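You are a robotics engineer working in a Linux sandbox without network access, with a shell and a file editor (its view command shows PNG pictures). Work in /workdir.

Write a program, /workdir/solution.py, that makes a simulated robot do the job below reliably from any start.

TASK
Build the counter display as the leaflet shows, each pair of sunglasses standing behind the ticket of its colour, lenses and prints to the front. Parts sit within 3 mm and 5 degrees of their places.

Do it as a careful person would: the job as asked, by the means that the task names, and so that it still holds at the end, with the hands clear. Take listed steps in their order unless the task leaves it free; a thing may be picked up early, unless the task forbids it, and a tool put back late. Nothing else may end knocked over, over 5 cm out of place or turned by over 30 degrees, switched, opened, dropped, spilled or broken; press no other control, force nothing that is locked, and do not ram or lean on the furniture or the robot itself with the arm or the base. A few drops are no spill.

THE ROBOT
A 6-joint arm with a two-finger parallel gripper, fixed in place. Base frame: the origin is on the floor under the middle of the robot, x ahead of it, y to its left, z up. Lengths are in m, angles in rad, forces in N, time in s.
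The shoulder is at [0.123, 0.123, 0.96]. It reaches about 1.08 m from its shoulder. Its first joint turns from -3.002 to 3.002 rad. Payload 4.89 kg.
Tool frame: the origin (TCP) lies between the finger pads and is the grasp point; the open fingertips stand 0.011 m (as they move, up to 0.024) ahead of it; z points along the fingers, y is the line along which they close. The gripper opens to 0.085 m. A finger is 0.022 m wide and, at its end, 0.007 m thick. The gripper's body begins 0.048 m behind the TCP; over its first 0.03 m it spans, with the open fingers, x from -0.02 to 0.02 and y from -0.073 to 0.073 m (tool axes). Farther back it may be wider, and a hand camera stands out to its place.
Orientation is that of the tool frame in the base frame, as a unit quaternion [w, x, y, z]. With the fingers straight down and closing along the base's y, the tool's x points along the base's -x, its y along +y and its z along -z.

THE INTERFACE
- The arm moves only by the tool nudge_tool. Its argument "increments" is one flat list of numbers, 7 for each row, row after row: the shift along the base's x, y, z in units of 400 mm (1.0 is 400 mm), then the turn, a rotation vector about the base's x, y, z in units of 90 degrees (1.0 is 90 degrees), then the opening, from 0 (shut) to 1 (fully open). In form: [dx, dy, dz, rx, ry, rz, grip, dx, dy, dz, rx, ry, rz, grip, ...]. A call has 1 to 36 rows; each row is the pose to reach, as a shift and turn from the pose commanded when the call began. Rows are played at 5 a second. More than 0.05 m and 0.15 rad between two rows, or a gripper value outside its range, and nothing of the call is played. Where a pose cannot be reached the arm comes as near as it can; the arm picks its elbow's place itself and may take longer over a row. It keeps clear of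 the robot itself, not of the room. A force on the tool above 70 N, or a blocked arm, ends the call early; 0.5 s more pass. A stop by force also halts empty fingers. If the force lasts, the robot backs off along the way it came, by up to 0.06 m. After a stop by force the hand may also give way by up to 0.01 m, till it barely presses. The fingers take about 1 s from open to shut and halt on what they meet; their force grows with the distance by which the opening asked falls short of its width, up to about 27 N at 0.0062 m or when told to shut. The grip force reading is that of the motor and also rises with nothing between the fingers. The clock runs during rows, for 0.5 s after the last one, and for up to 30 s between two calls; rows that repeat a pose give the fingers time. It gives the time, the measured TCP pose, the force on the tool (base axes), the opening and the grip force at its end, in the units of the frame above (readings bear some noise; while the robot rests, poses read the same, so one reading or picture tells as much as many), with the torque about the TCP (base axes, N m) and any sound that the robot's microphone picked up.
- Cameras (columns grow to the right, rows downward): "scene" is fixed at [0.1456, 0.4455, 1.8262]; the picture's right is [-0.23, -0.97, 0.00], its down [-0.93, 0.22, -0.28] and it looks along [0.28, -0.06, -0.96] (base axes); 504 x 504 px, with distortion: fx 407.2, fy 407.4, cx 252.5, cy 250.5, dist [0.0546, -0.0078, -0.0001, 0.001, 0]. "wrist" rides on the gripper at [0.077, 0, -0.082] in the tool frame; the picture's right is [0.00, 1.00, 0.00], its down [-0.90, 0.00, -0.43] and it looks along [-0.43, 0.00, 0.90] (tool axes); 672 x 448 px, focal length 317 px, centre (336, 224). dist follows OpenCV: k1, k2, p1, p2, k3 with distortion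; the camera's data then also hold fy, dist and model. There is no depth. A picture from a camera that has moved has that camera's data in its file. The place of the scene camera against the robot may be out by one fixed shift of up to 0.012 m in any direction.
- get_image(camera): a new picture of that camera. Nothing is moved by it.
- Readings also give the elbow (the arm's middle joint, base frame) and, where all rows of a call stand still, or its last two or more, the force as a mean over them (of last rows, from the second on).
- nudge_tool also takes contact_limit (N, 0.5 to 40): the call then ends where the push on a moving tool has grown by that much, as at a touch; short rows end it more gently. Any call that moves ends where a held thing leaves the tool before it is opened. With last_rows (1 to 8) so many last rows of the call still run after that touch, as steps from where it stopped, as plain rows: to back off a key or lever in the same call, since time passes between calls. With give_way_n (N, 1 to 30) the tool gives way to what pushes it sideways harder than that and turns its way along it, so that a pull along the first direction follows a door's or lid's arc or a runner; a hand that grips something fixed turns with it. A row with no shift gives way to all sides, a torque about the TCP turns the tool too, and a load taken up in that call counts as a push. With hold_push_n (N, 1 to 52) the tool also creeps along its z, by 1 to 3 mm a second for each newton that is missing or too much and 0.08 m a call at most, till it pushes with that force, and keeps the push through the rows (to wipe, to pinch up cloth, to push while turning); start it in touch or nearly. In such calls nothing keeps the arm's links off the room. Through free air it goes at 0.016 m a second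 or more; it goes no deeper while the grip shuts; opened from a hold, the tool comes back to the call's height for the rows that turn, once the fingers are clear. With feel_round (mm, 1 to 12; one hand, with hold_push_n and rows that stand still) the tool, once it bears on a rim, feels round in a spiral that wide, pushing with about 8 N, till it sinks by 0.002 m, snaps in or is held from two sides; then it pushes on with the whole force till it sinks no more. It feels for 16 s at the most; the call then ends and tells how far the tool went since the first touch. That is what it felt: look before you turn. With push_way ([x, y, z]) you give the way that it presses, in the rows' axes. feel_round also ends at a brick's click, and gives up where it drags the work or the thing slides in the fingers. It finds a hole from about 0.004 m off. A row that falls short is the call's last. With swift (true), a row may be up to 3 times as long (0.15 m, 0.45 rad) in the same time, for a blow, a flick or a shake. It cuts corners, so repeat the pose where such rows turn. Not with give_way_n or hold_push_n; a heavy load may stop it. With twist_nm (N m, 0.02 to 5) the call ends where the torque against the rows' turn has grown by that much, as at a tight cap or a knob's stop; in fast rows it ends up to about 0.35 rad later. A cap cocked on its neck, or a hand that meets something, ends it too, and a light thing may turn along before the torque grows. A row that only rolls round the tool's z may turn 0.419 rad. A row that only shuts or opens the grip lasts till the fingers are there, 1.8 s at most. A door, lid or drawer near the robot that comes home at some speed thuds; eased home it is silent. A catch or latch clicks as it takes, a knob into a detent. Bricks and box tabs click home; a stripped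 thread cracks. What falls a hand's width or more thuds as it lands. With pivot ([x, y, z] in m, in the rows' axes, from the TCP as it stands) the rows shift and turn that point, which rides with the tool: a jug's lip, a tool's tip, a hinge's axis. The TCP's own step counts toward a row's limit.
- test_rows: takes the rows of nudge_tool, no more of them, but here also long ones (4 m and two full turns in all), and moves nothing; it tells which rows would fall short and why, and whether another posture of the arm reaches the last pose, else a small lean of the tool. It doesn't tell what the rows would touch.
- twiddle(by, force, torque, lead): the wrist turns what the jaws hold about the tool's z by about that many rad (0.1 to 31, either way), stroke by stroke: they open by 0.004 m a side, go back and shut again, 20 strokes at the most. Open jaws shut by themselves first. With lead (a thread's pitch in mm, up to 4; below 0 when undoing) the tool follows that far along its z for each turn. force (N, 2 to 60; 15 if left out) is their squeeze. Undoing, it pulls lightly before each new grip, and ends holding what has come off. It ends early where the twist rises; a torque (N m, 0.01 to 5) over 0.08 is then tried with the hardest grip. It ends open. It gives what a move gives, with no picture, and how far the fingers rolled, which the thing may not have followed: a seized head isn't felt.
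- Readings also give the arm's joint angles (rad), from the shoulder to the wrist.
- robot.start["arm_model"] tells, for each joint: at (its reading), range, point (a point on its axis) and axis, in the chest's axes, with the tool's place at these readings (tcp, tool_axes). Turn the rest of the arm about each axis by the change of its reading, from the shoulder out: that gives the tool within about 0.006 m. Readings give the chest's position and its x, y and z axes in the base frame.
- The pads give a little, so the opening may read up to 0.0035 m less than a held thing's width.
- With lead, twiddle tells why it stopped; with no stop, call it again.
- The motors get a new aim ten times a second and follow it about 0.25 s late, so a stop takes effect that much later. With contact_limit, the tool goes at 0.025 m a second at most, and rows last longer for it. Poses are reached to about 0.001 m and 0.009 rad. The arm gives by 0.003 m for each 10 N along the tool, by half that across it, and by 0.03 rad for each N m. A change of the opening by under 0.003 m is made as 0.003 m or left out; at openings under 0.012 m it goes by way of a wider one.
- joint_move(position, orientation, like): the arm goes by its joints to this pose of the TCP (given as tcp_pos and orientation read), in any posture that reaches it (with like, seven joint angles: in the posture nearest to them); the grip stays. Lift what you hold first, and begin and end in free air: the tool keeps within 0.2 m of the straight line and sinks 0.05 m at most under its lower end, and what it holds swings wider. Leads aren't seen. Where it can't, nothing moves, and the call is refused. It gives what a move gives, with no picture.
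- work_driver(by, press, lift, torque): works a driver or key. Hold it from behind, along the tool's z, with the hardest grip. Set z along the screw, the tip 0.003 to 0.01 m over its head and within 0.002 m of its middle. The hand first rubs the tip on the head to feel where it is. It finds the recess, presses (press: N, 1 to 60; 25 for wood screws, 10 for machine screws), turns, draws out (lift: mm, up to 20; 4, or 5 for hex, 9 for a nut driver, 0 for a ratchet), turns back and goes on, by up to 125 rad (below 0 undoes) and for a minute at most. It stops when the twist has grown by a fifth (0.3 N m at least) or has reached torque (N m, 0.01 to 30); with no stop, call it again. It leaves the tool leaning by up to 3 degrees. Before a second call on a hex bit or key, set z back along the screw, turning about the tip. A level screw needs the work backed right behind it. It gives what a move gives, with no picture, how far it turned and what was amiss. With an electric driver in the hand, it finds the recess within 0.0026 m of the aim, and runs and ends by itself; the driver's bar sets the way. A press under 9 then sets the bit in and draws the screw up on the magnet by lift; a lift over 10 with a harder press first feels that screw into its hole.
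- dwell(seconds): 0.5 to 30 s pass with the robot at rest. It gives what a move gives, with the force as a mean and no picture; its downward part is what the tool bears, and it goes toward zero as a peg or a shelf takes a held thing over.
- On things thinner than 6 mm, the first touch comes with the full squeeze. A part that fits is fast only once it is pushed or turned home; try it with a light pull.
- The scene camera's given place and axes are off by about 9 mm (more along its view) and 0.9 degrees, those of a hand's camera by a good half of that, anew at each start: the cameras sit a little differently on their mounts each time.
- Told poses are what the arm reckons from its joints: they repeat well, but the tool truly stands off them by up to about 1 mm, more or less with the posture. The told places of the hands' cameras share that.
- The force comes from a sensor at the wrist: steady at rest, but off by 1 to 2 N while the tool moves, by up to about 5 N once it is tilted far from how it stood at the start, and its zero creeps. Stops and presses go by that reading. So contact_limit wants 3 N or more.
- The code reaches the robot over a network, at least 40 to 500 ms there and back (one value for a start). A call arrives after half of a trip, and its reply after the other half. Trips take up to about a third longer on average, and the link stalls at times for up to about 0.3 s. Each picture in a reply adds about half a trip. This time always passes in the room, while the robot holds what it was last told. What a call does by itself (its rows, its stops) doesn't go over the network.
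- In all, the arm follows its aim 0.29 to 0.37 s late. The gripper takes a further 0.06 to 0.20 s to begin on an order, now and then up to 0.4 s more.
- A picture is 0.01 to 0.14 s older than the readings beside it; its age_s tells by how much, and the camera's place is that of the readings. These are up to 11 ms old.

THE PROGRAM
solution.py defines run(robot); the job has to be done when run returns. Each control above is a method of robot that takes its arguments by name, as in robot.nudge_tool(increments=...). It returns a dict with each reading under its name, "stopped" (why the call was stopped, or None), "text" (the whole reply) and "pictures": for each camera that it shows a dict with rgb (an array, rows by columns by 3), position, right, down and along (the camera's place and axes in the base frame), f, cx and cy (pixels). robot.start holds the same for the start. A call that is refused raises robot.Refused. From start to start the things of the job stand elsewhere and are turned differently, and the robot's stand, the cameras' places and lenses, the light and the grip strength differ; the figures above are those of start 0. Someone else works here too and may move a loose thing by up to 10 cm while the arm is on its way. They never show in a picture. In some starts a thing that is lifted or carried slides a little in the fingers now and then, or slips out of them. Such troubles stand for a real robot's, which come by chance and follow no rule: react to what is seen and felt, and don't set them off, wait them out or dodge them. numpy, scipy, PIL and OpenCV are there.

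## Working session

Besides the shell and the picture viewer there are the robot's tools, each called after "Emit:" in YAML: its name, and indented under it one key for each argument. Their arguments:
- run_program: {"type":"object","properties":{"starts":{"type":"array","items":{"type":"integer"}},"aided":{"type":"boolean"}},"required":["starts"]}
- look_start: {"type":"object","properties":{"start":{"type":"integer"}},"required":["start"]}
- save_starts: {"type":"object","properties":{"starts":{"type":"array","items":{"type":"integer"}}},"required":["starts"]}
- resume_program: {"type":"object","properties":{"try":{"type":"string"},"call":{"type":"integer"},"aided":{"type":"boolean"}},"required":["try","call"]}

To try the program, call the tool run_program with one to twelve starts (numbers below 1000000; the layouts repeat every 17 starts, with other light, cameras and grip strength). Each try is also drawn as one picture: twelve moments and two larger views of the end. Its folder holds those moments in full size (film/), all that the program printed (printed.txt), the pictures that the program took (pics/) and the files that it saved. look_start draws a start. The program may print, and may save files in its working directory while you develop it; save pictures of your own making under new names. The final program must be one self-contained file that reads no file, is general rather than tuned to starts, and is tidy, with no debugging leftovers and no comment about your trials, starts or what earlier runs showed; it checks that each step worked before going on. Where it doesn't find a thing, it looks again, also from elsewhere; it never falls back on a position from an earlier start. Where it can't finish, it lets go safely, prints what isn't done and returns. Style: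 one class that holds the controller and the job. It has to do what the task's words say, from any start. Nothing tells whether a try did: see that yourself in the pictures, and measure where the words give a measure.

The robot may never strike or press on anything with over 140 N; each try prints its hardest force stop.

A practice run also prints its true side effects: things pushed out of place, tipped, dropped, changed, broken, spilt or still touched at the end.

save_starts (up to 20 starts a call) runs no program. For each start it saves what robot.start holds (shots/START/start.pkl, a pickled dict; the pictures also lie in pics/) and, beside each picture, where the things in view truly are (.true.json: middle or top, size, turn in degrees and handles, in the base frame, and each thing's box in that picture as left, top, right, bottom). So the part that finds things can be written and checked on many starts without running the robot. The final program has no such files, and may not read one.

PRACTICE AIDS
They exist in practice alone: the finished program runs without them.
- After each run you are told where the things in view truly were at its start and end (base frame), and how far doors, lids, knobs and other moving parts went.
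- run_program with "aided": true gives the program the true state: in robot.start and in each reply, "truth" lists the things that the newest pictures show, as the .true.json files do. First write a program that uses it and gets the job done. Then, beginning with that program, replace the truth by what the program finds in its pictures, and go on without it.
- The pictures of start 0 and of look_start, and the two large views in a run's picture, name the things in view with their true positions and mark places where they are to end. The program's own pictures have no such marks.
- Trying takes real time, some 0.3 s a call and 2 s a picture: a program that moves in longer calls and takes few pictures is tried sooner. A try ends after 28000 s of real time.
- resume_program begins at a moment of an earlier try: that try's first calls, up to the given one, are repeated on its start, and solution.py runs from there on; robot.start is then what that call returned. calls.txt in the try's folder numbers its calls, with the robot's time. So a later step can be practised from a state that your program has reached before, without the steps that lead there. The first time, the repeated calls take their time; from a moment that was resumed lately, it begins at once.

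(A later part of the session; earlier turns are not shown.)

```bash
cd /workdir && cat part1.py
```

```text
"""Builds the sunglasses counter display that the leaflet shows.

All lengths are in mm and all poses are 4 x 4 matrices in the robot's base frame.
A part's own frame has x to the right, y to the back and z up from its underside.

The hand camera is calibrated on the display's base. Each part is found by its colour and then
fitted by its edges. A grasp is chosen that is free and within reach both where the part lies and
where it goes. Over its seat, part and seat are measured in one picture; the part is then lowered
by feel, let go and looked at again.
"""
import contextlib
import itertools
from types import SimpleNamespace

import cv2
import numpy as np
from scipy.optimize import least_squares, linear_sum_assignment, minimize
from scipy.spatial.transform import Rotation
from dbg import DBG

DEG = np.pi / 180


class Record(SimpleNamespace):
    """Named fields, compared by identity."""
    __eq__, __ne__, __hash__ = object.__eq__, object.__ne__, object.__hash__


class Setback(Exception):
    """A step did not work."""


# ---------------------------------------------------------------- poses

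def pose(x=0.0, y=0.0, z=0.0, yaw=0.0):
    c, s = np.cos(yaw), np.sin(yaw)
    return np.array([[c, -s, 0, x], [s, c, 0, y], [0, 0, 1, z], [0, 0, 0, 1.0]])


def twist(v):
    """The pose of a shift v[:3] and a rotation vector v[3:]; also for rows of them."""
    v = np.asarray(v, float)
    T = np.zeros(v.shape[:-1] + (4, 4))
    T[..., :3, :3] = Rotation.from_rotvec(v[..., 3:6]).as_matrix()
    T[..., :3, 3] = v[..., :3]
    T[..., 3, 3] = 1
    return T


def turn(axis, angle):
    return twist(np.r_[0, 0, 0, np.eye(3)["xyz".index(axis)] * angle])


def inv(T):
    return np.linalg.inv(T)


def apply(T, P):
    return np.asarray(P, float) @ T[:3, :3].T + T[:3, 3]


def yaw_of(T):
    return np.arctan2(T[1, 0], T[0, 0])


def rotvec(T):
    return Rotation.from_matrix(T[..., :3, :3]).as_rotvec()


def shifted(T, d):
    U = T.copy()
    U[:3, 3] += d
    return U


def raised(T, dz):
    return shifted(T, (0, 0, dz))


def apart(A, B):
    return np.linalg.norm(A[..., :3, 3] - B[..., :3, 3], axis=-1)


def angle(A, B):
    return np.linalg.norm(rotvec(A @ inv(B)), axis=-1)


def angle_about(axis, a, b):
    return np.arctan2((np.cross(a, b) * axis).sum(-1), (a * b).sum(-1))


DOWN = np.diag([-1.0, 1, -1, 1])
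MOUNT = pose(77, 0, -81.7, 90 * DEG) @ turn("x", -25.5 * DEG)
ON_SIDE, ON_FACE = turn("y", 90 * DEG), turn("x", 90 * DEG)
TABLE_GUESS = 740.0


# ---------------------------------------------------------------- shapes

def block(w, d, z0, z1, x=0.0, y=0.0):
    return [[x - w / 2, y - d / 2, z0], [x + w / 2, y + d / 2, z1]]


def rim(w, d, z, x=0.0, y=0.0):
    c = [(x + a * w / 2, y + b * d / 2, z) for a, b in ((-1, -1), (1, -1), (1, 1), (-1, 1))]
    return [(c[i], c[(i + 1) % 4]) for i in range(4)]


def corners(w, d, z0, z1):
    return [((a * w / 2, b * d / 2, z0), (a * w / 2, b * d / 2, z1)) for a in (-1, 1) for b in (-1, 1)]


def cuboid(w, d, h):
    return rim(w, d, 0) + rim(w, d, h) + corners(w, d, 0, h)


def shape(name, lines, boxes, step, **more):
    """Points, directions and radii along a thing's edges and round bars, the boxes that it fills, and how it is handled.

    A line that is listed more than once counts that much more in a fit.
    screens: the boxes that hide its own edges.
    tone, bar, level: its material, and its outline (length, width, free margin) from above at that height.
    turns: in how many ways it fits its seat. sided: its outline tells front from back.
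    lettering: half width, bottom and top of the print on its front.
    play: how it may shift and lean in a rack, as the spans and steps of a search and the spreads of a fit.
    grips: (yaw of the jaws, x, y, z of the pads' middle, how far the fingertips pass that point, cost).
    falls: the turns by which it may lie after a fall.
    """
    points, directions = [], []
    for line in lines:
        a, b = (np.r_[end, 0.0][:4] for end in line)
        length = np.linalg.norm((b - a)[:3])
        n = max(1, round(length / step))
        inset = 0 if a[3] else min(1.2 / length, 0.2)
        points.append(a + (b - a) * (inset + (1 - 2 * inset) * (np.arange(n)[:, None] + 0.5) / n))
        directions.append(np.tile((b - a)[:3] / length, (n, 1)))
    points, boxes = np.vstack(points), np.array(boxes, float)
    usual = dict(tone=None, turns=1, sided=False, lettering=None, screens=boxes, falls=())
    return Record(**dict(usual, **more), name=name, boxes=boxes, size=boxes[:, 1].max(0) - boxes[:, 0].min(0),
                  P=points[:, :3], R=points[:, 3], D=np.vstack(directions))


def outline(form, eye):
    """Points and directions along a shape's edges; those of its round bars depend on the eye's place."""
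    if not form.R.any():
        return form.P, form.D
    rays = form.P - eye
    across = np.cross(form.D, rays)
    across *= (form.R / np.linalg.norm(across, axis=1))[:, None]
    P = np.vstack([rays + across, rays - across])
    passing = (rays ** 2).sum(1) - (P @ rays.T) ** 2 / (P ** 2).sum(1)[:, None]
    free = (passing > np.maximum(form.R - 0.4, 0) ** 2 - 1e-3).all(1)
    return P[free] + eye, np.vstack([form.D, form.D])[free]


def peg_play(height):
    return (1, 1, 0, 9 / height, 9 / height, 0), (1, 1, 1, 1.3 / height, 1.3 / height, 1), (0.6, 0.6, 0.4, 0.01, 0.01, 0.02)


def post(name, height):
    top = rim(16, 16, height) + rim(10, 10, height + 8.6) + rim(7.2, 7.2, height + 10)
    lines = cuboid(16, 16, height) + top + corners(10, 10, height, height + 8.6)
    return shape(name, lines, [block(16, 16, 0, height), block(10, 10, height, height + 8.6)], 1.5,
                 tone="metal", bar=(15, 15, 8), level=height + 4, turns=4, play=peg_play(height), falls=[ON_SIDE],
                 grips=[(yaw, 0, 0, height - down, 9, cost) for yaw in (0, 90) for down, cost in ((11, 0), (6, 0.6))])


def upright():
    half = [(-9, -6), (9, -6), (9, -3.3), (3.5, -3.3), (3.5, 3.3), (9, 3.3)]
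    top = [(s * x, s * y, 166) for s in (1, -1) for x, y in half]
    lines = list(zip(top, top[1:] + top[:1])) * 2 + rim(20, 14, 164.9) + rim(20, 14, 0) * 2 + corners(20, 14, 0, 164.9)
    boxes = [block(20, 3.4, 0, 166, 0, s * 5.3) for s in (-1, 1)] + [block(8, 14, 0, 166)]
    return shape("upright", lines, boxes, 2.0, screens=np.array([block(20, 14, 0, 164.9), block(18, 12, 0, 166)]),
                 tone="metal", bar=(20, 14, 8), level=166, turns=2, play=peg_play(166),
                 falls=[ON_SIDE, ON_SIDE @ turn("z", 90 * DEG)], grips=[(yaw, 0, 0, 146, 12, yaw / 90) for yaw in (0, 90)])


def sunglasses():
    lens = [(7.8, 34, 3.2), (13.2, 42, 3.1), (23.5, 44.4, 3.1), (46.3, 44.6, 3.1), (57, 42, 3), (60.4, 32.6, 3.1), (59.4, 20, 2.9),
            (55.6, 8.5, 2.3), (47, 3, 2.1), (35, 2, 2), (24.5, 3, 2.1), (15.6, 10, 2.4), (11, 20, 2.4), (7.8, 34, 3.2)]
    brow = [(12, 37.2, 3.3), (22, 40.5, 3.3), (35, 41.2, 3.3), (48, 40.3, 3.3), (57, 37.3, 3.3)]
    bridge = [(0, 33, 2.1), (8, 31.3, 2.1)]
    temples = [[(-64, 1.8, 33.5), (25, 10.1, 33.5), (43.6, 10.7, 26.5), (57.7, 11.2, 16), (69.7, 11.3, 5.5)],
               [(64, 1.8, 33.5), (-25, 3, 33.5), (-45, 2.6, 27.5), (-57.3, 2.4, 16), (-69.8, 2, 5.5)]]
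    chains = [[(s * x, -10.2, z, r) for x, z, r in chain] for s in (-1, 1) for chain in (lens, brow, bridge)]
    chains += [[(*point, 1.8) for point in temple] for temple in temples]
    ends = [(w, d, h, s * x, y, z) for s in (-1, 1)
            for w, d, h, x, y, z in ((7.8, 11.7, 10, 66.2, -7, 29.9), (5, 4.5, 5, 66.5, 1.1, 33.5))]
    lines = [line for chain in chains for line in zip(chain, chain[1:])]
    lines += [np.add(line, end[3:]) for end in ends for line in cuboid(*end[:3])]
    screens = [block(w, d, z, z + h, x, y) for w, d, h, x, y, z in ends] + [block(38, 1, 9, 38, s * 35, -10.2) for s in (-1, 1)]
    return shape("sunglasses", lines, [block(144, 26, 0, 40), block(126, 6, 0, 47, 0, -10)], 2.0, screens=np.array(screens),
                 sided=True, bar=(140, 20, 12), level=32,
                 falls=[ON_FACE, inv(ON_FACE) @ turn("z", -5 * DEG), turn("x", -150 * DEG)],
                 grips=[(1.5 * (x <= 0), x, 0.04 * x - 1.25, 35, past, cost + 6 * (x == 0))
                        for x in (-24, 24, 0) for past, cost in ((9, 0), (6, 0.6))])


HOLES = [(x, y, w, d) for s in (-1, 1)
         for x, y, w, d in ((85 * s, -56, 16.6, 16.6), (85 * s, 16, 16.6, 16.6), (75 * s, 74, 20.6, 14.6))]
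BASE = shape("base", rim(350, 190, 22) + [e for x, y, w, d in HOLES for e in rim(w, d, 20.8, x, y) * 2],
             [block(350, 190, 0, 20.6)], 3.0, sided=True, tone="wood", bar=(350, 190, 25), level=22)
SLOT = rim(38.6, 5.6, 22, 0, -19.5)
CRADLE = shape("cradle", cuboid(162, 51, 22) + rim(162, 51, 12) + rim(156, 33, 20.6, 0, 6) + SLOT * 3
               + (SLOT * 2 + rim(162, 51, 22))[1::2] * 2 + rim(12, 12, 0, 0, 6) * 4,
               [block(162, 51, 0, 20.6)], 2.0, sided=True, tone="white", bar=(162, 51, 8), level=21,
               falls=[ON_FACE @ ON_FACE, ON_FACE, inv(ON_FACE), ON_SIDE, inv(ON_SIDE)],
               grips=[(0, x, 0, z, 8, abs(x) / 8 + (z - 12) / 7) for x in (0, -12, 12, -25, 25, -40, 40) for z in (12, 16)])
HEADER = shape("header", cuboid(196, 26, 36) + (rim(22, 16, 0, -75) + rim(22, 16, 0, 75)) * 3, [block(196, 26, 0, 36)], 2.0,
               tone="wood", bar=(196, 28, 12), level=30, falls=[ON_FACE, ON_FACE @ ON_FACE, ON_SIDE], lettering=(75, 8, 28),
               grips=[(0, 0, 0, z, past, cost) for z, past, cost in ((20, 11, 0), (26, 11, 0.6), (30, 6, 4))])
MIRROR = shape("mirror", cuboid(140, 3, 138) + rim(140, 3, 138)[1::2] * 5 + rim(140, 3, 0)[1::2] * 3,
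               [block(140, 3, 0, 138)], 2.0, turns=2, falls=[ON_FACE],
               play=((0, 0, 0, 0.07, 0, 0.012), (1, 1, 1, 0.007, 1, 0.012), (0, 0.5, 0.5, 0.02, 0.001, 0.01)),
               grips=[(0, 0, 0, z, 11, (118 - z) / 50) for z in (118, 98, 87, 80)])
TICKET = shape("ticket", cuboid(36, 3, 24) + (rim(36, 3, 24)[1::2] + rim(36, 3, 0)[1::2]) * 2,
               [block(36, 3, 0, 24)], 1.0, bar=(36, 6, 8), level=20, falls=[ON_FACE, ON_SIDE], lettering=(13, 2, 23),
               play=((2, 0, 0, 0.33, 0, 0.03), (1, 1, 1, 0.03, 1, 0.03), (0.6, 0.15, 0.2, 0.03, 0.005, 0.015)),
               grips=[(0, 0, 0, 19, 7, 0), (0, 0, 0, 19, 4, 0.6)])
TALL_POST, SHORT_POST, UPRIGHT, GLASSES = post("tall post", 86), post("short post", 36), upright(), sunglasses()
POST_HOLES, TICKET_SLOTS = range(-125, 126, 50), range(-90, 91, 60)
POST_RACK = shape("post rack", cuboid(300, 50, 20) + [e for x in POST_HOLES for e in rim(18, 17, 20, x)[1::2]],
                  [block(300, 50, 0, 20)], 3.0, tone="slate", bar=(300, 50, 15), level=18)
TICKET_RACK = shape("ticket rack", cuboid(240, 32, 12) + [e for x in TICKET_SLOTS for e in rim(38.6, 5.6, 12, x)[1::2] * 2],
                    [block(240, 32, 0, 12)], 3.0, tone="slate", bar=(240, 32, 12), level=11)
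STAND = shape("mirror stand", cuboid(160, 56, 24) + rim(144, 7, 24), [block(160, 56, 0, 24)], 3.0,
              screens=np.array([block(160, 56, 0, 24), block(140, 3, 0, 144)]), tone="slate", bar=(160, 54, 12), level=20)
RACKS = {POST_RACK: [(pose(x, 0, 6, np.pi / 2), (UPRIGHT, TALL_POST)) for x in POST_HOLES],
         TICKET_RACK: [(pose(x, 0, 5), (TICKET,)) for x in TICKET_SLOTS], STAND: [(pose(z=6), (MIRROR,))]}
REST = pose(0, -20, 22)
SHEET = pose(z=45) @ turn("x", 60 * DEG)
PLAN = shape("plan", apply(SHEET, rim(126, 68.4, 0)), [block(126, 1, -2, -1)], 2.0, tone="wood", bar=(126, 70, 12), level=45)
EDGE = shape("table's edge", [((-200, 0, 0), (200, 0, 0))], [block(2000, 900, -50, -6, 0, 450)], 3.0)
PLAN_SCALE = 126 / 350
LEAFLET = np.array([block(440, 316, -60, 0, -98, 102)])

# The ranges of tints(), less those of the table, that each material takes.
TONES = {"white": ((-0.16, 0.07), (0.08, 0.36), (-0.22, 9)), "metal": ((-0.2, 0.03), (0.09, 0.36), (-0.5, 9)),
         "slate": ((-0.3, -0.06), (0.13, 0.42), (-1.1, -0.08)), "wood": ((0.13, 0.8), (-0.45, 0.15), (-1.7, 0.1)),
         "pink": ((0.18, 9), (0.17, 9), (-9, 9)), "yellow": ((0.04, 0.42), (-9, -0.33), (-9, 9)),
         "blue": ((-9, -0.07), (0.42, 9), (-9, 9)), "green": ((-9, -0.18), (-0.9, 0.1), (-9, 9))}
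COLOURS = ("pink", "yellow", "blue", "green")

# Where a part is tried, beside its measured seat; the seat is measured anew before each round.
AIMS = [[(0, 0)], [(0, 0), (1.2, 0), (-1.2, 0), (0, 1.2), (0, -1.2)], [(0, 0), (2.4, 0), (-2.4, 0), (0, 2.4), (0, -2.4)],
        [(1.5, 1.5), (-1.5, -1.5), (1.5, -1.5), (-1.5, 1.5), (3.6, 0), (-3.6, 0)]]
MIRROR_AIMS = [[(x, 0)] for x in (0, 0, 2, -2, 0, 3.5, -3.5)]


def fingertip(gap):
    """How far the fingertips stand ahead of the tool's origin."""
    return np.sqrt(57.5 ** 2 - (gap / 2 - 5.5) ** 2) - 33


def hand_boxes(gap):
    """The boxes that the hand fills: six for the fingers, eight for their links, then palm and camera."""
    h, t = gap / 2, fingertip(gap)
    swing = 0.58 - np.arcsin((h - 5.5) / 57.5)
    joint, knuckle = np.array([h + 25.5, t - 51]), np.array([30.6, -83.5]) + 31.7 * np.array([np.cos(swing), np.sin(swing)])
    parts = [(h, h + 7.5, 11, t - 38, t), (h + 3, h + 14, 8, t - 38, t - 12), (h + 1, h + 24, 14, t - 50, t - 33)]
    for s in (0, 1 / 3, 2 / 3, 1):
        y, z = joint + s * (knuckle - joint)
        parts.append((min(h + 1, h + 1 + s * (5 - h)), y + 6.5, 20, z - 9, z + 7))
    return np.array([block(2 * w, b - a, z0, z1, 0, s * (a + b) / 2) for a, b, w, z0, z1 in parts for s in (-1, 1)]
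                    + [block(40, 40, -76, -48), block(80, 80, -200, -76), block(60, 64, -125, -70, 70)])


def hidden(eye, P, boxes, margin):
    """Which of the points lie behind a box, seen from the eye."""
    d = P - eye
    d = np.where(abs(d) < 1e-9, 1e-9, d)[:, None]
    a, b = (boxes[:, 0] - margin - eye) / d, (boxes[:, 1] + margin - eye) / d
    near, far = np.minimum(a, b).max(2), np.maximum(a, b).min(2)
    return ((near < far) & (near < 1) & (far > 0)).any(1)


def solids(T, boxes):
    """The middle poses and half sizes of boxes given in the frames T."""
    frames = np.tile(np.eye(4), (len(boxes), 1, 1))
    frames[:, :3, 3] = boxes.mean(1)
    return T[..., None, :, :] @ frames, (boxes[:, 1] - boxes[:, 0]) / 2


def obstacles(things, fixtures=()):
    """The boxes of things and fixtures, all in one list."""
    return [np.concatenate(part) for part in zip(*(solids(t.T, t.form.boxes) for t in things), *fixtures)]


def gaps(A, a, B, b):
    """The least distance, or a little less, from each of the boxes (A, a) to any of the boxes (B, b)."""
    A, a = A[..., None, :3, :].astype(np.float32), a[..., None, :].astype(np.float32)
    B, b = B[:, :3].astype(np.float32), b.astype(np.float32)
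    R = abs(A[..., :3].swapaxes(-1, -2) @ B[..., :3])
    d = (B[..., 3] - A[..., 3])[..., None]
    own = abs((d * A[..., :3]).sum(-2)) - a - (R * b[:, None]).sum(-1)
    other = abs((d * B[..., :3]).sum(-2)) - b - (R * a[..., None]).sum(-2)
    return np.maximum(own, other).max(-1).min(-1)


def thing_at(form, T, colour=None, on=None, **more):
    """A thing of the job.

    on, slot, sunk: the rack or base that carries it, its pose on that, and how deep it sits.
    home: the same for the rack that it came from. origin: where it was last picked up.
    astray: it has to be searched for. failed: the grasps that did not work on it.
    """
    usual = dict(slot=None, sunk=0.0, home=None, origin=T, astray=False, failed=[])
    return Record(**dict(usual, **more), form=form, T=T, colour=colour, on=on)


def extent(form, T):
    """The lowest and the highest corner of the upright box round a shape at T."""
    P, R = apply(T, form.P), form.R[:, None]
    return np.array([(P - R).min(0), (P + R).max(0)])


def middle(form, T):
    """The level frame at the middle of a shape, with its x along the longest side that shows from above."""
    along = T[:2, np.argmax(form.size * np.linalg.norm(T[:2, :3], axis=0) * (1.1, 1, 0.9))]
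    return pose(*apply(T, (0, 0, form.size[2] / 2)), np.arctan2(along[1], along[0]))


def resting(form, R):
    """The pose in which a shape, turned by R, rests on the origin."""
    low, high = extent(form, R)
    return shifted(R, -np.r_[(low + high)[:2] / 2, low[2]])


def stands(T):
    return T[2, 2] > np.cos(25 * DEG)


def retreat(T, distance):
    """The tool's pose so far back from T: straight up, or along the fingers where one of them lies beneath the other."""
    return T @ pose(z=-distance) if abs(T[2, 1]) > 0.3 else raised(T, distance)


def overlap(form, T, other):
    return gaps(*solids(T, form.boxes), *solids(other.T, other.form.boxes)).min() < -5


# ---------------------------------------------------------------- pictures

def sample(image, uv):
    flat = uv.reshape(-1, 2).astype(np.float32)
    n = len(flat)
    flat = np.vstack([flat, np.zeros((1024 - n % 1024, 2), np.float32)]).reshape(-1, 1024, 2)
    out = cv2.remap(image, flat, None, cv2.INTER_LINEAR, borderMode=cv2.BORDER_REPLICATE)
    return out.reshape(-1, *image.shape[2:])[:n].reshape(*uv.shape[:-1], *image.shape[2:])


def pixels(view, C):
    """Pixel places of points given in the camera's frame."""
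    xy = C[..., :2] / np.maximum(C[..., 2:], 1e-3)
    if view.dist is not None:
        r2 = np.minimum((xy ** 2).sum(-1, keepdims=True), 2.0)
        xy = xy * (1 + view.dist[0] * r2 + view.dist[1] * r2 ** 2)
    return xy * view.f + view.centre


def in_picture(view, uv, border=4):
    h, w = view.rgb.shape[:2]
    return (uv[..., 0] > border) & (uv[..., 0] < w - 1 - border) & (uv[..., 1] > border) & (uv[..., 1] < h - 1 - border)


def tints(rgb):
    """Log ratios of red and of blue to green, and log brightness."""
    log = np.log(rgb + 6)
    return np.stack([log[..., 0] - log[..., 1], log[..., 2] - log[..., 1], log[..., 1]], -1)


def ramp(x, lo, hi):
    return np.clip((x - lo) / (hi - lo), 0, 1)


def edge_offsets(view, uv, normal, reach):
    """How far along its normal the nearest strong edge lies from each point, and its strength."""
    s = np.arange(-reach - 1, reach + 1.01, 0.5)
    line = uv[:, None] + s[:, None] * normal[:, None]
    along = (normal[:, ::-1] * (1, -1))[:, None]
    profile = sum(sample(view.smooth, line + k * along) for k in (-1.2, 0, 1.2)) / 3
    g = np.linalg.norm(profile[:, 2:] - profile[:, :-2], axis=2) / (profile[:, 1:-1].mean((1, 2))[:, None] + 30)
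    s, a, b, c = s[2:-2], g[:, :-2], g[:, 1:-1], g[:, 2:]
    peaks = (b >= a) & (b > c)
    k = np.argmax(peaks * np.sqrt(b) * np.exp(-0.5 * (s / (0.7 * reach)) ** 2), axis=1)
    a, b, c, peak = (m[np.arange(len(k)), k] for m in (a, b, c, peaks))
    return s[k] + 0.25 * (a - c) / np.minimum(a - 2 * b + c, -1e-9) * peak, b * peak


def slopes(view, blur):
    """The picture's structure tensor at that blur, relative to its brightness."""
    if blur not in view.slopes:
        image = cv2.GaussianBlur(np.float32(view.rgb), (0, 0), blur)
        gain = (max(blur, 1.0) / (image.mean(2, keepdims=True) + 30)).astype(np.float32)
        gx, gy = (cv2.Sobel(image, -1, dx, 1 - dx, ksize=1) * gain / 2 for dx in (1, 0))
        view.slopes[blur] = np.stack([(gx * gx).sum(2), (gx * gy).sum(2), (gy * gy).sum(2)], -1)
    return view.slopes[blur]


def forget(views):
    """Frees the maps that were worked out from the views."""
    for view in views:
        view.slopes.clear()
        view.tones.clear()


def find_bars(evidence, cell, length, width, ring, count):
    """The places (column, row, yaw, score) where a bar of that size best fits a map."""
    half = int(np.hypot(length / 2 + ring, width / 2 + ring) / cell) + 2
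    X, Y = np.meshgrid(*[np.arange(-half, half + 1) * cell] * 2)
    best, best_yaw = np.full(evidence.shape, -9, np.float32), np.zeros(evidence.shape)
    step = min(15 * DEG, 0.6 * width / length, 4 * cell / length)
    for yaw in np.arange(0, np.pi / (2 if length == width else 1), step):
        out = np.maximum(abs(X * np.cos(yaw) + Y * np.sin(yaw)) - length / 2,
                         abs(Y * np.cos(yaw) - X * np.sin(yaw)) - width / 2)
        inside = np.clip(0.5 - out / cell, 0, 1)
        around = np.clip(0.5 - (out - ring) / cell, 0, 1) - inside
        kernel = (inside / inside.sum() - around / around.sum()).astype(np.float32)
        score = cv2.filter2D(evidence, -1, kernel, borderType=cv2.BORDER_CONSTANT)
        best_yaw[score > best] = yaw
        best = np.maximum(best, score)
    found = []
    rows, columns = np.indices(best.shape)
    for _ in range(count):
        row, column = np.unravel_index(np.argmax(best), best.shape)
        yaw = best_yaw[row, column]
        found.append((column, row, yaw, best[row, column]))
        dx, dy = (columns - column) * cell, (rows - row) * cell
        best[(abs(dx * np.cos(yaw) + dy * np.sin(yaw)) < 0.6 * length + 8)
             & (abs(dy * np.cos(yaw) - dx * np.sin(yaw)) < 0.6 * width + 8)] = -9
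    return found
```

```bash
cd /workdir && cat part2.py
```

```text
class DisplayBuilder:
    """The arm's controller, its eyes and the job."""

    def __init__(self, robot):
        self.robot = robot
        self.eye = MOUNT.copy()
        self.table = TABLE_GUESS
        self.things, self.seats, self.midway = [], [], []
        self.fixtures = [solids(pose(z=self.table), np.array([block(3000, 3000, -50, 0)]))]
        self.base = self.held = self.grip = None
        self.opening = 85.0
        self.take_reading(robot.start)
        self.measure_arm(robot.start)

    # ------------------------------------------------------------ the arm

    def take_reading(self, reading):
        self.reading = reading
        self.tool = np.eye(4)
        self.tool[:3, :3] = Rotation.from_quat(np.roll(reading["orientation"], -1)).as_matrix()
        self.tool[:3, 3] = np.array(reading["tcp_pos"]) * 1000
        self.gap = reading["finger_gap"] * 1000
        self.force = np.array(reading["ft_force"])

    def measure_arm(self, start):
        model = start["arm_model"]
        p = np.array(model["point"] + [model["tcp"]]) * 1000
        side = np.array(model["axis"][1])
        flat = p - np.outer(p @ side, side)
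        self.arm = Record(root=p[0] + np.array(start["chest position"]) * 1000, offset=(p[6] - p[0]) @ side,
                          upper=np.linalg.norm(flat[3] - flat[1]), fore=np.linalg.norm(flat[4] - flat[3]),
                          wrist=np.linalg.norm(np.cross(p[7] - p[5], model["axis"][6])),
                          hand=(p[7] - p[5]) @ model["axis"][6], roll=model["range"][6][1] - 0.12,
                          fold=np.add(model["range"][4], (0.1, -0.1)) - np.pi / 2, rest=list(model["at"]))

    def bearing(self, T):
        return np.arctan2(T[..., 1, 3] - self.arm.root[1], T[..., 0, 3] - self.arm.root[0])

    def posture(self, T):
        """Where the joints stand for tool poses T, the reach to spare, and the wrist's state.

        fold, roll: the angles of its first and last joints. bent: the sine of the middle one's, which must not vanish.
        """
        arm, z = self.arm, T[..., :3, 2]
        hub = T[..., :3, 3] - arm.hand * z - arm.root
        q = np.arctan2(hub[..., 1], hub[..., 0]) - np.arcsin(np.minimum(arm.offset / np.hypot(hub[..., 0], hub[..., 1]), 1))
        side = np.stack([-np.sin(q), np.cos(q), 0 * q], -1)
        link = np.cross(z, side)
        bent = np.linalg.norm(link, axis=-1)
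        link /= bent[..., None]
        wrist = hub - arm.wrist * link - arm.offset * side
        span = np.linalg.norm(wrist, axis=-1, keepdims=True)
        ahead = np.minimum((span ** 2 + arm.upper ** 2 - arm.fore ** 2) / (2 * span), arm.upper)
        elbow = (wrist * ahead + np.cross(wrist, side) * np.sqrt(arm.upper ** 2 - ahead ** 2)) / span
        back, bend = -T[..., :3, 0], wrist + arm.offset * side
        joints = [hub, hub - 25 * z, bend, bend - 25 * link, wrist, wrist - 20 * side]
        joints += [wrist + s * (elbow - wrist) for s in (0.2, 0.4, 0.6)]
        return Record(joints=np.stack(joints, -2) + arm.root, spare=arm.upper + arm.fore - 5 - span[..., 0], bent=bent,
                      fold=(angle_about(side, link, wrist - elbow) + 2) % (2 * np.pi) - 2, roll=angle_about(z, link, back))

    def reaches(self, T, margin=0.0):
        posture = self.posture(T)
        return ((posture.spare > margin) & (posture.bent > 0.42) & (abs(posture.roll) < self.arm.roll)
                & (posture.fold == np.clip(posture.fold, *self.arm.fold)))

    def within_reach(self, T):
        """The poses, each drawn in toward the robot as far as the arm needs."""
        T = np.array(T)
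        for _ in range(6):
            inward = (self.arm.root - T[..., :3, 3]) * (1, 1, 0)
            inward /= np.linalg.norm(inward, axis=-1, keepdims=True)
            T[..., :3, 3] += inward * np.maximum(-self.posture(T).spare, 0)[..., None]
        return T

    def highest(self, T, extra):
        """The pose T, raised by as much of the extra height as the arm reaches."""
        poses = np.array([raised(T, more) for more in np.linspace(extra, 0, 10)])
        return poses[np.argmax(np.r_[self.reaches(poses[:-1], 2), True])]

    def between(self, A, B, step=15.0):
        """Poses from A to B, with the wrist rolling the way that its joint allows."""
        ends = np.array([A, B])
        roll, bearing = self.posture(ends).roll * (apart(A, B) > 100 or angle(A, B) > 0.1), self.bearing(ends)
        level = [pose(yaw=-b) @ T @ turn("z", -r) for T, b, r in zip(ends, bearing, roll)]
        lean = rotvec(level[1] @ inv(level[0]))
        swing = np.linalg.norm(lean) + abs(roll[1] - roll[0] - bearing[1] + bearing[0])
        n = int(max(apart(A, B), 150 * swing) / step) + 1
        s = np.arange(1, n + 1)[:, None] / n
        spin = np.eye(6)[5]
        path = (twist(spin * (bearing[0] + s * (bearing[1] - bearing[0]))) @ twist(s * np.r_[0, 0, 0, lean]) @ level[0]
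                @ twist(spin * (roll[0] + s * (roll[1] - roll[0]))))
        path[:, :3, 3] = A[:3, 3] + s * (B[:3, 3] - A[:3, 3])
        return path

    def paced(self, A, path, pace):
        """Rows from A along a path of close poses, so many mm each."""
        path = np.concatenate([[A], path])
        moves = np.c_[np.diff(path[:, :3, 3], axis=0), rotvec(path[1:] @ inv(path[:-1]))]
        cost = np.maximum(np.linalg.norm(moves[:, :3], axis=1), np.linalg.norm(moves[:, 3:], axis=1) / 0.003) / pace
        clock = np.r_[0, np.cumsum(cost + 1e-9)]
        rows = []
        for t in np.linspace(0, clock[-1], int(clock[-1]) + 2)[1:]:
            i = min(np.searchsorted(clock, t), len(moves)) - 1
            part = moves[i] * (t - clock[i]) / (clock[i + 1] - clock[i])
            rows.append(twist(np.r_[0, 0, 0, part[3:]]) @ path[i])
            rows[-1][:3, 3] = path[i, :3, 3] + part[:3]
        return rows

    def play(self, poses, **options):
        """Plays the poses as rows; tells whether all of them ran."""
        origin = self.tool
        for first in range(0, len(poses), 36):
            chunk = np.array(poses[first:first + 36])
            rows = np.c_[(chunk[:, :3, 3] - origin[:3, 3]) / 400, rotvec(chunk @ inv(origin)) / (np.pi / 2),
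                         np.full(len(chunk), np.clip(self.opening / 85, 0, 1))]
            try:
                self.take_reading(self.robot.nudge_tool(increments=rows.ravel().tolist(), **options))
            except self.robot.Refused as refusal:
                raise Setback(f"a move was refused: {refusal}")
            DBG.move(self, chunk[-1], options)
            if angle(self.tool, chunk[-1]) < 0.004:
                self.tool[:3, :3] = chunk[-1][:3, :3]
            if self.held and (self.gap < max(0.15 * self.held.width, 1) or "left the tool" in (self.reading["stopped"] or "")):
                part, self.held = self.held, None
                behind = part.origin[:3, 3] - (self.tool @ self.grip)[:3, 3]
                part.T, part.astray = shifted(self.tool @ self.grip, behind * 70 / max(np.linalg.norm(behind), 140)), True
                raise Setback(f"the {part.form.name} left the fingers")
            if self.reading["stopped"] or "out of reach" in self.reading["text"]:
                return False
            origin = chunk[-1]
        return True

    def move(self, goal, pace=20.0, **options):
        """Goes straight to the goal."""
        rows = self.paced(self.tool, self.between(self.tool, goal), pace)
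        return self.play(rows + rows[-1:] * 2, **options)

    def align(self, goal, **options):
        """Goes the last bit to the goal from one side, as the joints ignore the smallest steps; tells whether it met nothing."""
        beside = shifted(goal, pose(yaw=self.bearing(goal))[:3, :3] @ (-1, 3, 2))
        for _ in range(4):
            if not self.play(self.paced(self.tool, beside[None], 4.0) + [beside] + [goal] * 3, **options):
                return False
            DBG("align", self.tool[:3, 3] - goal[:3, 3])
            if np.linalg.norm(self.tool[:2, 3] - goal[:2, 3]) < 0.35:
                break
        return True

    def set_opening(self, opening):
        self.opening = opening
        self.play([self.tool] * 3)

    def clearance(self, poses, gap, things, load=None):
        """How near the hand, the arm and a load come to the things and fixtures, at each of the poses."""
        B, b = obstacles(things, self.fixtures)
        own = np.tile(np.eye(4), (len(poses), 9, 1, 1))
        own[..., :3, 3] = self.posture(poses).joints
        bodies = [(*solids(poses, hand_boxes(gap)), 0), (own, np.zeros((9, 3)), 48)]
        if load is not None:
            bodies += [(*solids(pose(z=sag) @ poses @ self.grip, load.form.boxes), 0) for sag in (0, -12)]
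        least = np.full(len(poses), 60.0)
        for A, a, radius in bodies:
            lo, hi = A[..., :3, 3].reshape(-1, 3).min(0), A[..., :3, 3].reshape(-1, 3).max(0)
            span = (abs(B[:, :3, :3]) @ b[..., None])[..., 0] + np.linalg.norm(a, axis=1).max() + radius + 30
            near = ((B[:, :3, 3] + span > lo) & (B[:, :3, 3] - span < hi)).all(1)
            if near.any():
                least = np.minimum(least, gaps(A, a, B[near], b[near]).min(-1) - radius)
        return least

    def sidestep(self, gap, things):
        """Goes a little aside where something overhangs the hand or its load."""
        def room(step):
            aside = shifted(self.tool, step)
            way = [shifted(self.tool, s * step) for s in (0.25, 0.5, 0.75)] + [raised(aside, z) for z in range(0, 121, 15)]
            return min(self.clearance(self.within_reach(way), gap, things, self.held).min(), 3) - 0.02 * np.linalg.norm(step)

        if room(np.zeros(3)) < -4:
            step = max((pose(yaw=k * np.pi / 4)[:3, 0] * far for far in (0, 20, 40, 70) for k in range(8)), key=room)
            DBG("NOTE sidestep", step, room(np.zeros(3)), room(step))
            if room(step) > room(np.zeros(3)) + 4:
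                self.move(self.within_reach(shifted(self.tool, step)), 8.0, contact_limit=8)

    def travel(self, goal, opening=None):
        """Goes to the goal on the lowest way that is free, and arrives with that opening."""
        if opening is not None and self.clearance(self.tool[None], opening, self.things)[0] > 10:
            self.opening = opening
        gap = self.gap if self.held else max(self.gap, self.opening)
        things = [t for t in self.things if t is not self.held]
        if apart(self.tool, goal) > 80:
            self.sidestep(gap, things)
        start, goal, best = self.tool, self.within_reach(goal), None
        ends = np.array([start, goal])
        at_ends = self.clearance(ends, gap, things, self.held)
        for rise, pull in [(None, 0)] + sorted(itertools.product((0, 30, 70, 120, 180, 250), (0, 120, 240)), key=sum):
            stops = [start, goal]
            if rise is not None:
                tops = [raised(T, ends[:, 2, 3].max() + rise - T[2, 3]) for T in ends]
                drawn = [shifted(T, pose(yaw=self.bearing(T))[:3, 0] * -min(pull, max(self.radius(T) - 480, 0))) for T in tops]
                stops[1:1] = [tops[0], *drawn, tops[1]] if pull else tops
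            legs = [self.within_reach(self.between(A, B)) for A, B in zip(stops, stops[1:]) if apart(A, B) + angle(A, B) > 0.01]
            legs = legs or [goal[None]]
            path = np.concatenate(legs)
            away = [np.linalg.norm(path[:, :2, 3] - T[:2, 3], axis=1) + 100 * angle(path, T) for T in ends]
            needed = np.minimum(18, np.minimum(*(c - 1.5 + 0.25 * d for c, d in zip(at_ends, away))))
            margin = (self.clearance(path, gap, things, self.held) - needed).min()
            if best is None or margin > best[0] + 2 or margin >= 0:
                best = margin, legs
            if margin >= 0:
                break
        DBG("travel", rise, pull, best[0], at_ends)
        if best[0] < -12:
            raise Setback("no free way was found")
        rows = [start]
        for leg in best[1]:
            rows += self.paced(rows[-1], leg, 35.0 if self.held else 45.0) + [leg[-1]]
        if not self.play(rows[1:] + rows[-1:]) and apart(self.tool, goal) > 10:
            if "out of reach" in self.reading["text"]:
                self.untangle()
            raise Setback("the arm was stopped on its way")
        if opening not in (None, self.opening):
            self.set_opening(opening)

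    def swing_aside(self, bearing):
        """Draws the arm in, high over the table, and swings it to that bearing, where it hides nothing from the scene camera."""
        for yaw in np.linspace(self.bearing(self.tool), bearing, 4):
            self.travel(pose(*self.arm.root[:2], self.table + 320, yaw) @ pose(450) @ DOWN)

    def untangle(self):
        """Rises into free air and goes by the joints to a posture like the first one."""
        self.move(raised(self.tool, max(self.table + 350 - self.tool[2, 3], 0)), 8.0, contact_limit=8)
        goal = self.within_reach(pose(*self.tool[:3, 3], self.bearing(self.tool)) @ DOWN)
        position, orientation = (goal[:3, 3] / 1000).tolist(), np.roll(Rotation.from_matrix(goal[:3, :3]).as_quat(), 1).tolist()
        if goal[2, 3] > self.table + 300:
            with contextlib.suppress(self.robot.Refused):
                self.take_reading(self.robot.joint_move(position=position, orientation=orientation, like=self.arm.rest))

    def radius(self, T):
        return np.linalg.norm(T[..., :2, 3] - self.arm.root[:2], axis=-1)

    def viewpoint(self, target, distance, heading, pitch=0.0, roll=0.0):
        """The tool pose from which the hand camera shows the target beside the fingers."""
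        T = pose(*target, heading) @ turn("x", roll) @ turn("y", -pitch) @ DOWN
        return T @ inv(self.eye @ turn("x", 6 * DEG) @ pose(z=distance))

    def look(self, target, distance, heading=None, pitch=5 * DEG, roll=0.0):
        """Takes a picture of the target from about there, or from as near to there as is free and within reach."""
        heading = self.bearing(pose(*target)) if heading is None else heading
        options = sorted(itertools.product((0, 40, 80, 130, 190), (0, 10, 20, 30)), key=lambda o: o[0] + 5 * o[1])
        poses = np.array([self.viewpoint(target, distance + more, heading, pitch + lean * DEG, roll) for more, lean in options])
        drawn = self.within_reach(poses)
        room = self.clearance(drawn, 85, [t for t in self.things if t is not self.held], self.held)
        cost = np.arange(len(poses)) + 0.3 * apart(poses, drawn) + 5 * np.maximum(25 - room, 0)
        self.travel(drawn[np.argmin(cost)], None if self.held else 85.0)
        return self.picture()

    # ------------------------------------------------------------ the eyes

    def picture(self, camera="wrist"):
        return self.make_view(self.robot.get_image(camera=camera)["pictures"][camera], camera == "wrist")

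    def make_view(self, picture, on_hand):
        told = np.eye(4)
        told[:3, :3] = Rotation.from_matrix(np.array([picture[k] for k in ("right", "down", "along")]).T).as_matrix()
< truncated lines 264-299 >
...3, ::3, :2]).max(2) < 0.04) & (abs(tint[::3, ::3, 2]) < 0.5)
            tint[..., 2] -= np.median(tint[::3, ::3, 2][bare]) if bare.sum() > 500 else 0
            lo, hi = np.transpose(TONES[name]).astype(np.float32)
            soft = 0.04 + 0.4 * np.minimum(abs(lo), abs(hi))
            soft[2] = 0.19
            view.tones[name] = np.clip(np.minimum(tint - lo, hi - tint) / soft + 0.5, 0, 1).prod(2).astype(np.float32)
        return view.tones[name]

    def in_colour(self, view, colour):
        """The view with only that colour left in it."""
        if colour is None:
            return view
        image = np.repeat(self.tone(view, colour)[..., None] * 40 + 100, 3, axis=2)
        return Record(**dict(vars(view), rgb=image, smooth=image, slopes={}))

    def visible(self, view, form, T, others=()):
        """The edge points of a shape at T that a view shows, with their pixels and normals."""
        camera = self.camera(view)
        M = inv(camera) @ T
        P, D = outline(form, inv(M)[:3, 3])
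        C = apply(M, P)
        uv = pixels(view, C)
        along = pixels(view, apply(M, P + D)) - uv
        length = np.linalg.norm(along, axis=1)
        ok = (C[:, 2] > 20) & in_picture(view, uv) & (length * C[:, 2] / view.f > 0.15)
        screens = [(T, form.screens, -0.25), (view.tool, view.hand, 1.5)]
        for U, boxes, margin in screens + [(thing.T, thing.form.boxes, 0.5) for thing in others]:
            back = inv(U)
            ok[ok] = ~hidden(apply(back, camera[:3, 3]), apply(back @ T, P[ok]), boxes, margin)
        return Record(P=P[ok], uv=uv[ok], normal=along[ok, ::-1] * (-1, 1) / length[ok, None], length=length[ok])

    def search(self, form, T, views, spans, steps, others=(), about=None, probes=()):
        """The pose on a grid round T (shifts and turns in the frame 'about', else its own) that the edges bear out best.

        With probes, which are such shifts and turns, the edges that they would move count most.
        """
        about = T if about is None else about
        axes = [np.arange(-round(a / b), round(a / b) + 1) * b if a else [0] for a, b in zip(spans, steps)]
        poses = about @ twist(np.array(list(itertools.product(*axes)))) @ inv(about) @ T
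        total, count = np.zeros(len(poses)), 0
        for view in views:
            edges = self.visible(view, form, T, others)
            if len(edges.P) < 5:
                continue
            worth = np.ones(len(edges.P))
            if len(probes):
                moved = [self.project(view, about @ twist(probe) @ inv(about) @ T, edges.P)[0] - edges.uv for probe in probes]
                worth = edges.length * np.clip(abs((moved * edges.normal).sum(-1)).max(0) / 2, 0.1, 1)
            P, normal, worth = (a[::len(a) // 160 + 1] for a in (edges.P, edges.normal, worth))
            M = (inv(self.camera(view)) @ poses).astype(np.float32)
            C = P.astype(np.float32) @ M[:, :3, :3].transpose(0, 2, 1) + M[:, None, :3, 3]
            blur = float(np.clip(round(0.9 * steps[0] * view.f / np.median(C[0, :, 2])) / 2, 1, 6))
            weights = np.c_[normal[:, 0] ** 2, 2 * normal[:, 0] * normal[:, 1], normal[:, 1] ** 2].astype(np.float32)
            S = sample(slopes(view, blur), pixels(view, C))
            across = np.maximum((S * weights).sum(-1), 0)
            strength = np.sqrt(np.maximum(2 * across - S[..., 0] - S[..., 2], 0))
            total += (strength / (strength + 0.08)) @ worth
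            count += worth.sum()
        return (poses[np.argmax(total)], total.max() / count) if count else (T, 0.0)

    def support(self, form, T, views, others=(), about=None, probes=()):
        """How well the views' edges bear out a shape at T."""
        return self.search(form, T, views, (0,) * 6, (1,) * 6, others, about, probes)[1]

    def adjust(self, sightings, sigma, reaches=(3, 2, 2, 1.5)):
        """Fits x, of spread sigma, so that shapes lie on the pictures' edges.

        A sighting holds a view, a shape, the shape's pose in that camera's frame as a function of x,
        and the things that may hide it.
        """
        sigma = np.add(sigma, 1e-6)
        x = np.zeros(len(sigma))
        for reach in reaches:
            rows = []
            for view, form, place, others in sightings:
                edges = self.visible(view, form, self.camera(view) @ place(x), others)
                if len(edges.P):
                    offset, strength = edge_offsets(view, edges.uv, edges.normal, reach)
                    nudged = np.array([place(x + e) for e in np.diag(sigma * 1e-3)])
                    moved = pixels(view, edges.P @ nudged[:, :3, :3].transpose(0, 2, 1) + nudged[:, None, :3, 3]) - edges.uv
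                    rows.append(np.c_[-offset, ramp(strength, 0.02, 0.1), (moved * edges.normal).sum(2).T / 1e-3])
            if not rows:
                return Record(x=x, good=0.0, count=0)
            rows = np.vstack(rows)
            r, trust, J, u = rows[:, 0], rows[:, 1], rows[:, 2:], np.zeros(len(x))
            for _ in range(4):
                w = trust / (1 + ((r + J @ u) / (0.3 * reach)) ** 2) ** 2
                H = (J.T * w) @ J + np.eye(len(x))
                u = -np.linalg.solve(H, J.T @ (w * r) + x / sigma)
            x, r = x + u * sigma, r + J @ u
        return Record(x=x, good=np.mean((abs(r) < 0.47 * reach) & (trust > 0.2)), count=len(r))

    def fit(self, form, T, views, sigma, others=(), about=None, log=True):
        """The pose near T, within the spreads sigma in the frame 'about' or its own, that fits the views' edges.

        The mirror's ends are too faint to tell its place along its width; its stand and its grooves tell that.
        """
        about = T if about is None else about
        sigma = np.multiply(sigma, (form is not MIRROR, 1, 1, 1, 1, 1))
        rest = inv(about) @ T
        scale = np.clip(0.8 * views[-1].f / apart(self.camera(views[-1]), T @ pose(z=form.size[2])), 1, 1.6)
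        result = self.adjust([(view, form, lambda x, M=inv(self.camera(view)) @ about: M @ twist(x) @ rest, others)
                              for view in views], sigma, np.array([3, 2, 2, 1.5]) * scale)
        result.T = about @ twist(result.x) @ rest
        log and DBG.fit(self, form, result, views, others)
        return result

    def fit_ends(self, form, seen, views, sigma, others):
        """Fits a long thing on the table anew if its ends, which count little beside its sides, show elsewhere along it."""
        about, probes = middle(form, seen.T), [(2, 0, 0, 0, 0, 0)]
        if extent(form, inv(about) @ seen.T)[1, 0] > 75 and self.convincing(form, seen):
            T, worth = self.search(form, seen.T, views, (20, 0, 0, 0, 0, 0), (1,) * 6, others, about, probes)
            far = apart(T, seen.T)
            if far > 1.5 and worth > self.support(form, seen.T, views, others, about, probes) + 0.03 + 0.005 * far:
                DBG("NOTE ends", form.name, far, seen.good, worth - self.support(form, seen.T, views, others, about, probes))
                return self.fit(form, T, views, sigma, others, middle(form, T))
        return seen

    def fit_free(self, thing, T, views, scales=(1, 1)):
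        """Fits a thing in all six freedoms, beginning at T with steps of so many mm."""
        form, others, half = thing.form, self.around(thing), pose(z=thing.form.size[2] / 2)
        plain = [self.in_colour(view, thing.colour) for view in views]
        steps = np.r_[1, 1, 1, [2 / np.hypot(*np.delete(form.size, k)) for k in range(3)]]
        spans = np.minimum(5 * steps, (3, 3, 3, 0.2, 0.2, 0.2))
        for scale, freedoms in itertools.product(scales, ((0, 2, 4), (1, 2, 3), (0, 1, 5))):
            T = self.search(form, T, plain, scale * spans * np.isin(range(6), freedoms), scale * steps, others, T @ half)[0]
        return self.weigh(thing, self.fit(form, T, views, steps, others, T @ half), views)

    def weigh(self, thing, seen, views):
        """Adds to a fit how well the views bear it out, and spoils it where the thing's colour is missing."""
        form, others = thing.form, self.around(thing)
        plain = [self.in_colour(view, thing.colour) for view in views if thing.colour]
        seen.worth = self.support(form, seen.T, views + plain, others)
        if thing.colour:
            core = np.array([0, 0, form.size[2] / 2])
            inside = [core + (self.visible(v, form, seen.T, others).P - core) * (0.7 if form is TICKET else 1) for v in views]
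            shown = [sample(self.tone(v, thing.colour), self.project(v, seen.T, P)[0]) for v, P in zip(views, inside)]
            seen.cover = max(tone.sum() / (len(tone) + 10) for tone in shown)
            if seen.cover < 0.2:
                seen.good = seen.worth = 0.0
        return seen

    def fit_colour(self, colour, T, views, span):
        """The pose near T on the table at which the views show most of a pair of sunglasses in its colour."""
        points, x = GLASSES.P[GLASSES.R > 0], np.zeros(3)

        def at(x):
            return pose(x[0], x[1], 0, x[2] / 60) @ pose(yaw=yaw_of(T), z=T[2, 3]) @ tumble

        tumble, spot = inv(pose(*T[:3, 3], yaw_of(T))) @ T, pose(*T[:2, 3])
        for blur in (3.0, 1.5):
            shown = []
            for view in views:
                M, ok = inv(self.camera(view)) @ spot, self.project(view, spot @ at(x), points)[1]
                if ok.sum() > 20:
                    width = blur * view.f / np.median(apply(M @ at(x), points[ok])[:, 2])
                    shown.append((view, M, points[ok], cv2.GaussianBlur(self.tone(view, colour), (0, 0), width)))
            if not shown:
                return T, 0.0

            def cover(x):
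                return np.concatenate([sample(image, pixels(v, apply(M @ at(x), P))) for v, M, P, image in shown]).mean()

            x = minimize(lambda x: 0.002 * x @ x / span ** 2 - cover(x), x, method="L-BFGS-B", options=dict(eps=0.1, maxiter=25)).x
        return spot @ at(x), cover(x)

    def plan_map(self, views, images, frame, size, cell):
        """The views' images laid onto the level plane of a frame, and averaged."""
        X, Y = np.meshgrid(*[np.arange(-s / 2, s / 2, cell) for s in size])
        P = apply(frame, np.stack([X, Y, 0 * X], -1).reshape(-1, 3))
        total, weight = np.zeros(len(P), np.float32), np.zeros(len(P), np.float32)
        for view, image in zip(views, images):
            eye = self.camera(view)[:3, 3]
            uv, ok = self.project(view, np.eye(4), P)
            w = ((eye[2] - frame[2, 3]) / np.linalg.norm(P[ok] - eye, axis=1)) ** 4
            total[ok] += w * sample(image, uv[ok])
            weight[ok] += w
        return (total / np.maximum(weight, 0.02)).reshape(X.shape)

    def bars(self, form, views, images, frame, size, count):
        """Poses and scores of the places on the table, within a rectangle, that look most like a shape from above."""
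        cell = 2.0 if form.bar[0] < 50 else 4.0
        frame = pose(*frame[:2, 3], self.table, yaw_of(frame))
        found = find_bars(self.plan_map(views, images, raised(frame, form.level), size, cell), cell, *form.bar, count)
        return [(frame @ pose(c * cell - size[0] / 2, r * cell - size[1] / 2, 0, yaw), score) for c, r, yaw, score in found]

    def best_views(self, views, form, T, count=3):
        """The views that show most of a thing, and from closest."""
        def worth(view):
            return self.project(view, T, form.P[::5])[1].mean() ** 2 / apart(self.camera(view), T)
        return sorted(views, key=worth)[-count:]

    def refine(self, form, T, views, colour=None, others=(), span=8.0):
        """Fits a thing that rests near T, whichever way round it is turned."""
        about = middle(form, T)
        flips = [T, about @ pose(yaw=np.pi) @ inv(about) @ T] if form.sided or not stands(T) else [T]
        if form is GLASSES:
            flips = [U for U, cover in (self.fit_colour(colour, U, views, span) for U in flips) if cover > 0.25]
            if not flips:
                return Record(T=T, good=0.0, count=0)
            span = 4.0
        radius = extent(form, inv(about) @ T)[1, 0]
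        spans, steps = (span, span, 0, 0, 0, min(span / radius, np.pi / 4)), (2, 2, 1, 1, 1, min(2 / radius, 0.15))
        found = [self.search(form, U, views, spans, steps, others, middle(form, U))[0] for U in flips]
        sigma = (3, 3, 0.5, 0.002, 0.002, 3 / radius)
        fits = [self.fit(form, U, views, sigma, others, middle(form, U)) for U in found]
        return max((self.fit_ends(form, seen, views, sigma, others) for seen in fits), key=lambda seen: seen.good)

    def find(self, form, views, frame, size, count, colour=None, others=()):
        """Up to so many things of one form that stand on the table within a rectangle, the surest first.

        What stands far to the side counts less, as it may belong to the next workplace.
        """
        found = []
        for T, score in self.bars(form, views, [self.tone(v, colour or form.tone) for v in views], frame, size, count + 8):
            if score > 0.15 and len(found) < count + 2 and not any(overlap(form, T, other) for other in others):
                seen = self.refine(form, T, self.best_views(views, form, T), colour, others)
                if self.convincing(form, seen):
                    remote = ramp(abs((inv(frame) @ T)[0, 3]), 520, 620)
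                    worth = seen.good * score * seen.count / (seen.count + 300) * (1 - remote / 2)
                    found.append(thing_at(form, seen.T, colour, good=seen.good, worth=worth))
        kept = []
        for thing in sorted(found, key=lambda thing: -thing.worth):
            if not any(overlap(form, thing.T, other) for other in kept):
                kept.append(thing)
        return kept[:count]

    @staticmethod
    def convincing(form, seen):
        return seen.count >= 20 and seen.good > (0.38 if form is GLASSES else 0.45)

    def lettered(self, thing, view):
        """How strongly and how high upright strokes show on the long face that the view sees, and whether that is the front."""
        front = apply(inv(thing.T), self.camera(view)[:3, 3])[1] < 0
        half, low, high = thing.form.lettering
        X, Z = np.meshgrid(np.arange(-half, half, 0.5), np.arange(max(low, thing.sunk - 1), high, 0.5))
        uv, ok = self.project(view, thing.T, np.stack([X, 0 * X + thing.form.size[1] * (0.5 - front), Z], -1))
        if ok.all(0).sum() < 20:
            return Record(contrast=0.0, height=high, front=front)
        face = cv2.GaussianBlur(np.log(sample(view.smooth, uv)[:, ok.all(0)] + 30), (0, 0), 1.0)
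        up, along = (np.linalg.norm(slope, axis=2) for slope in np.gradient(face, axis=(0, 1)))
        rows = np.convolve(np.maximum(along - 0.2 * up, 0).mean(1), np.ones(6) / 6, "valid")
        DBG("lettering", thing.form.name, thing.colour, 1000 * rows.max(), Z[rows.argmax() + 3, 0], front)
        return Record(contrast=rows.max(), height=Z[rows.argmax() + 3, 0], front=front)
```

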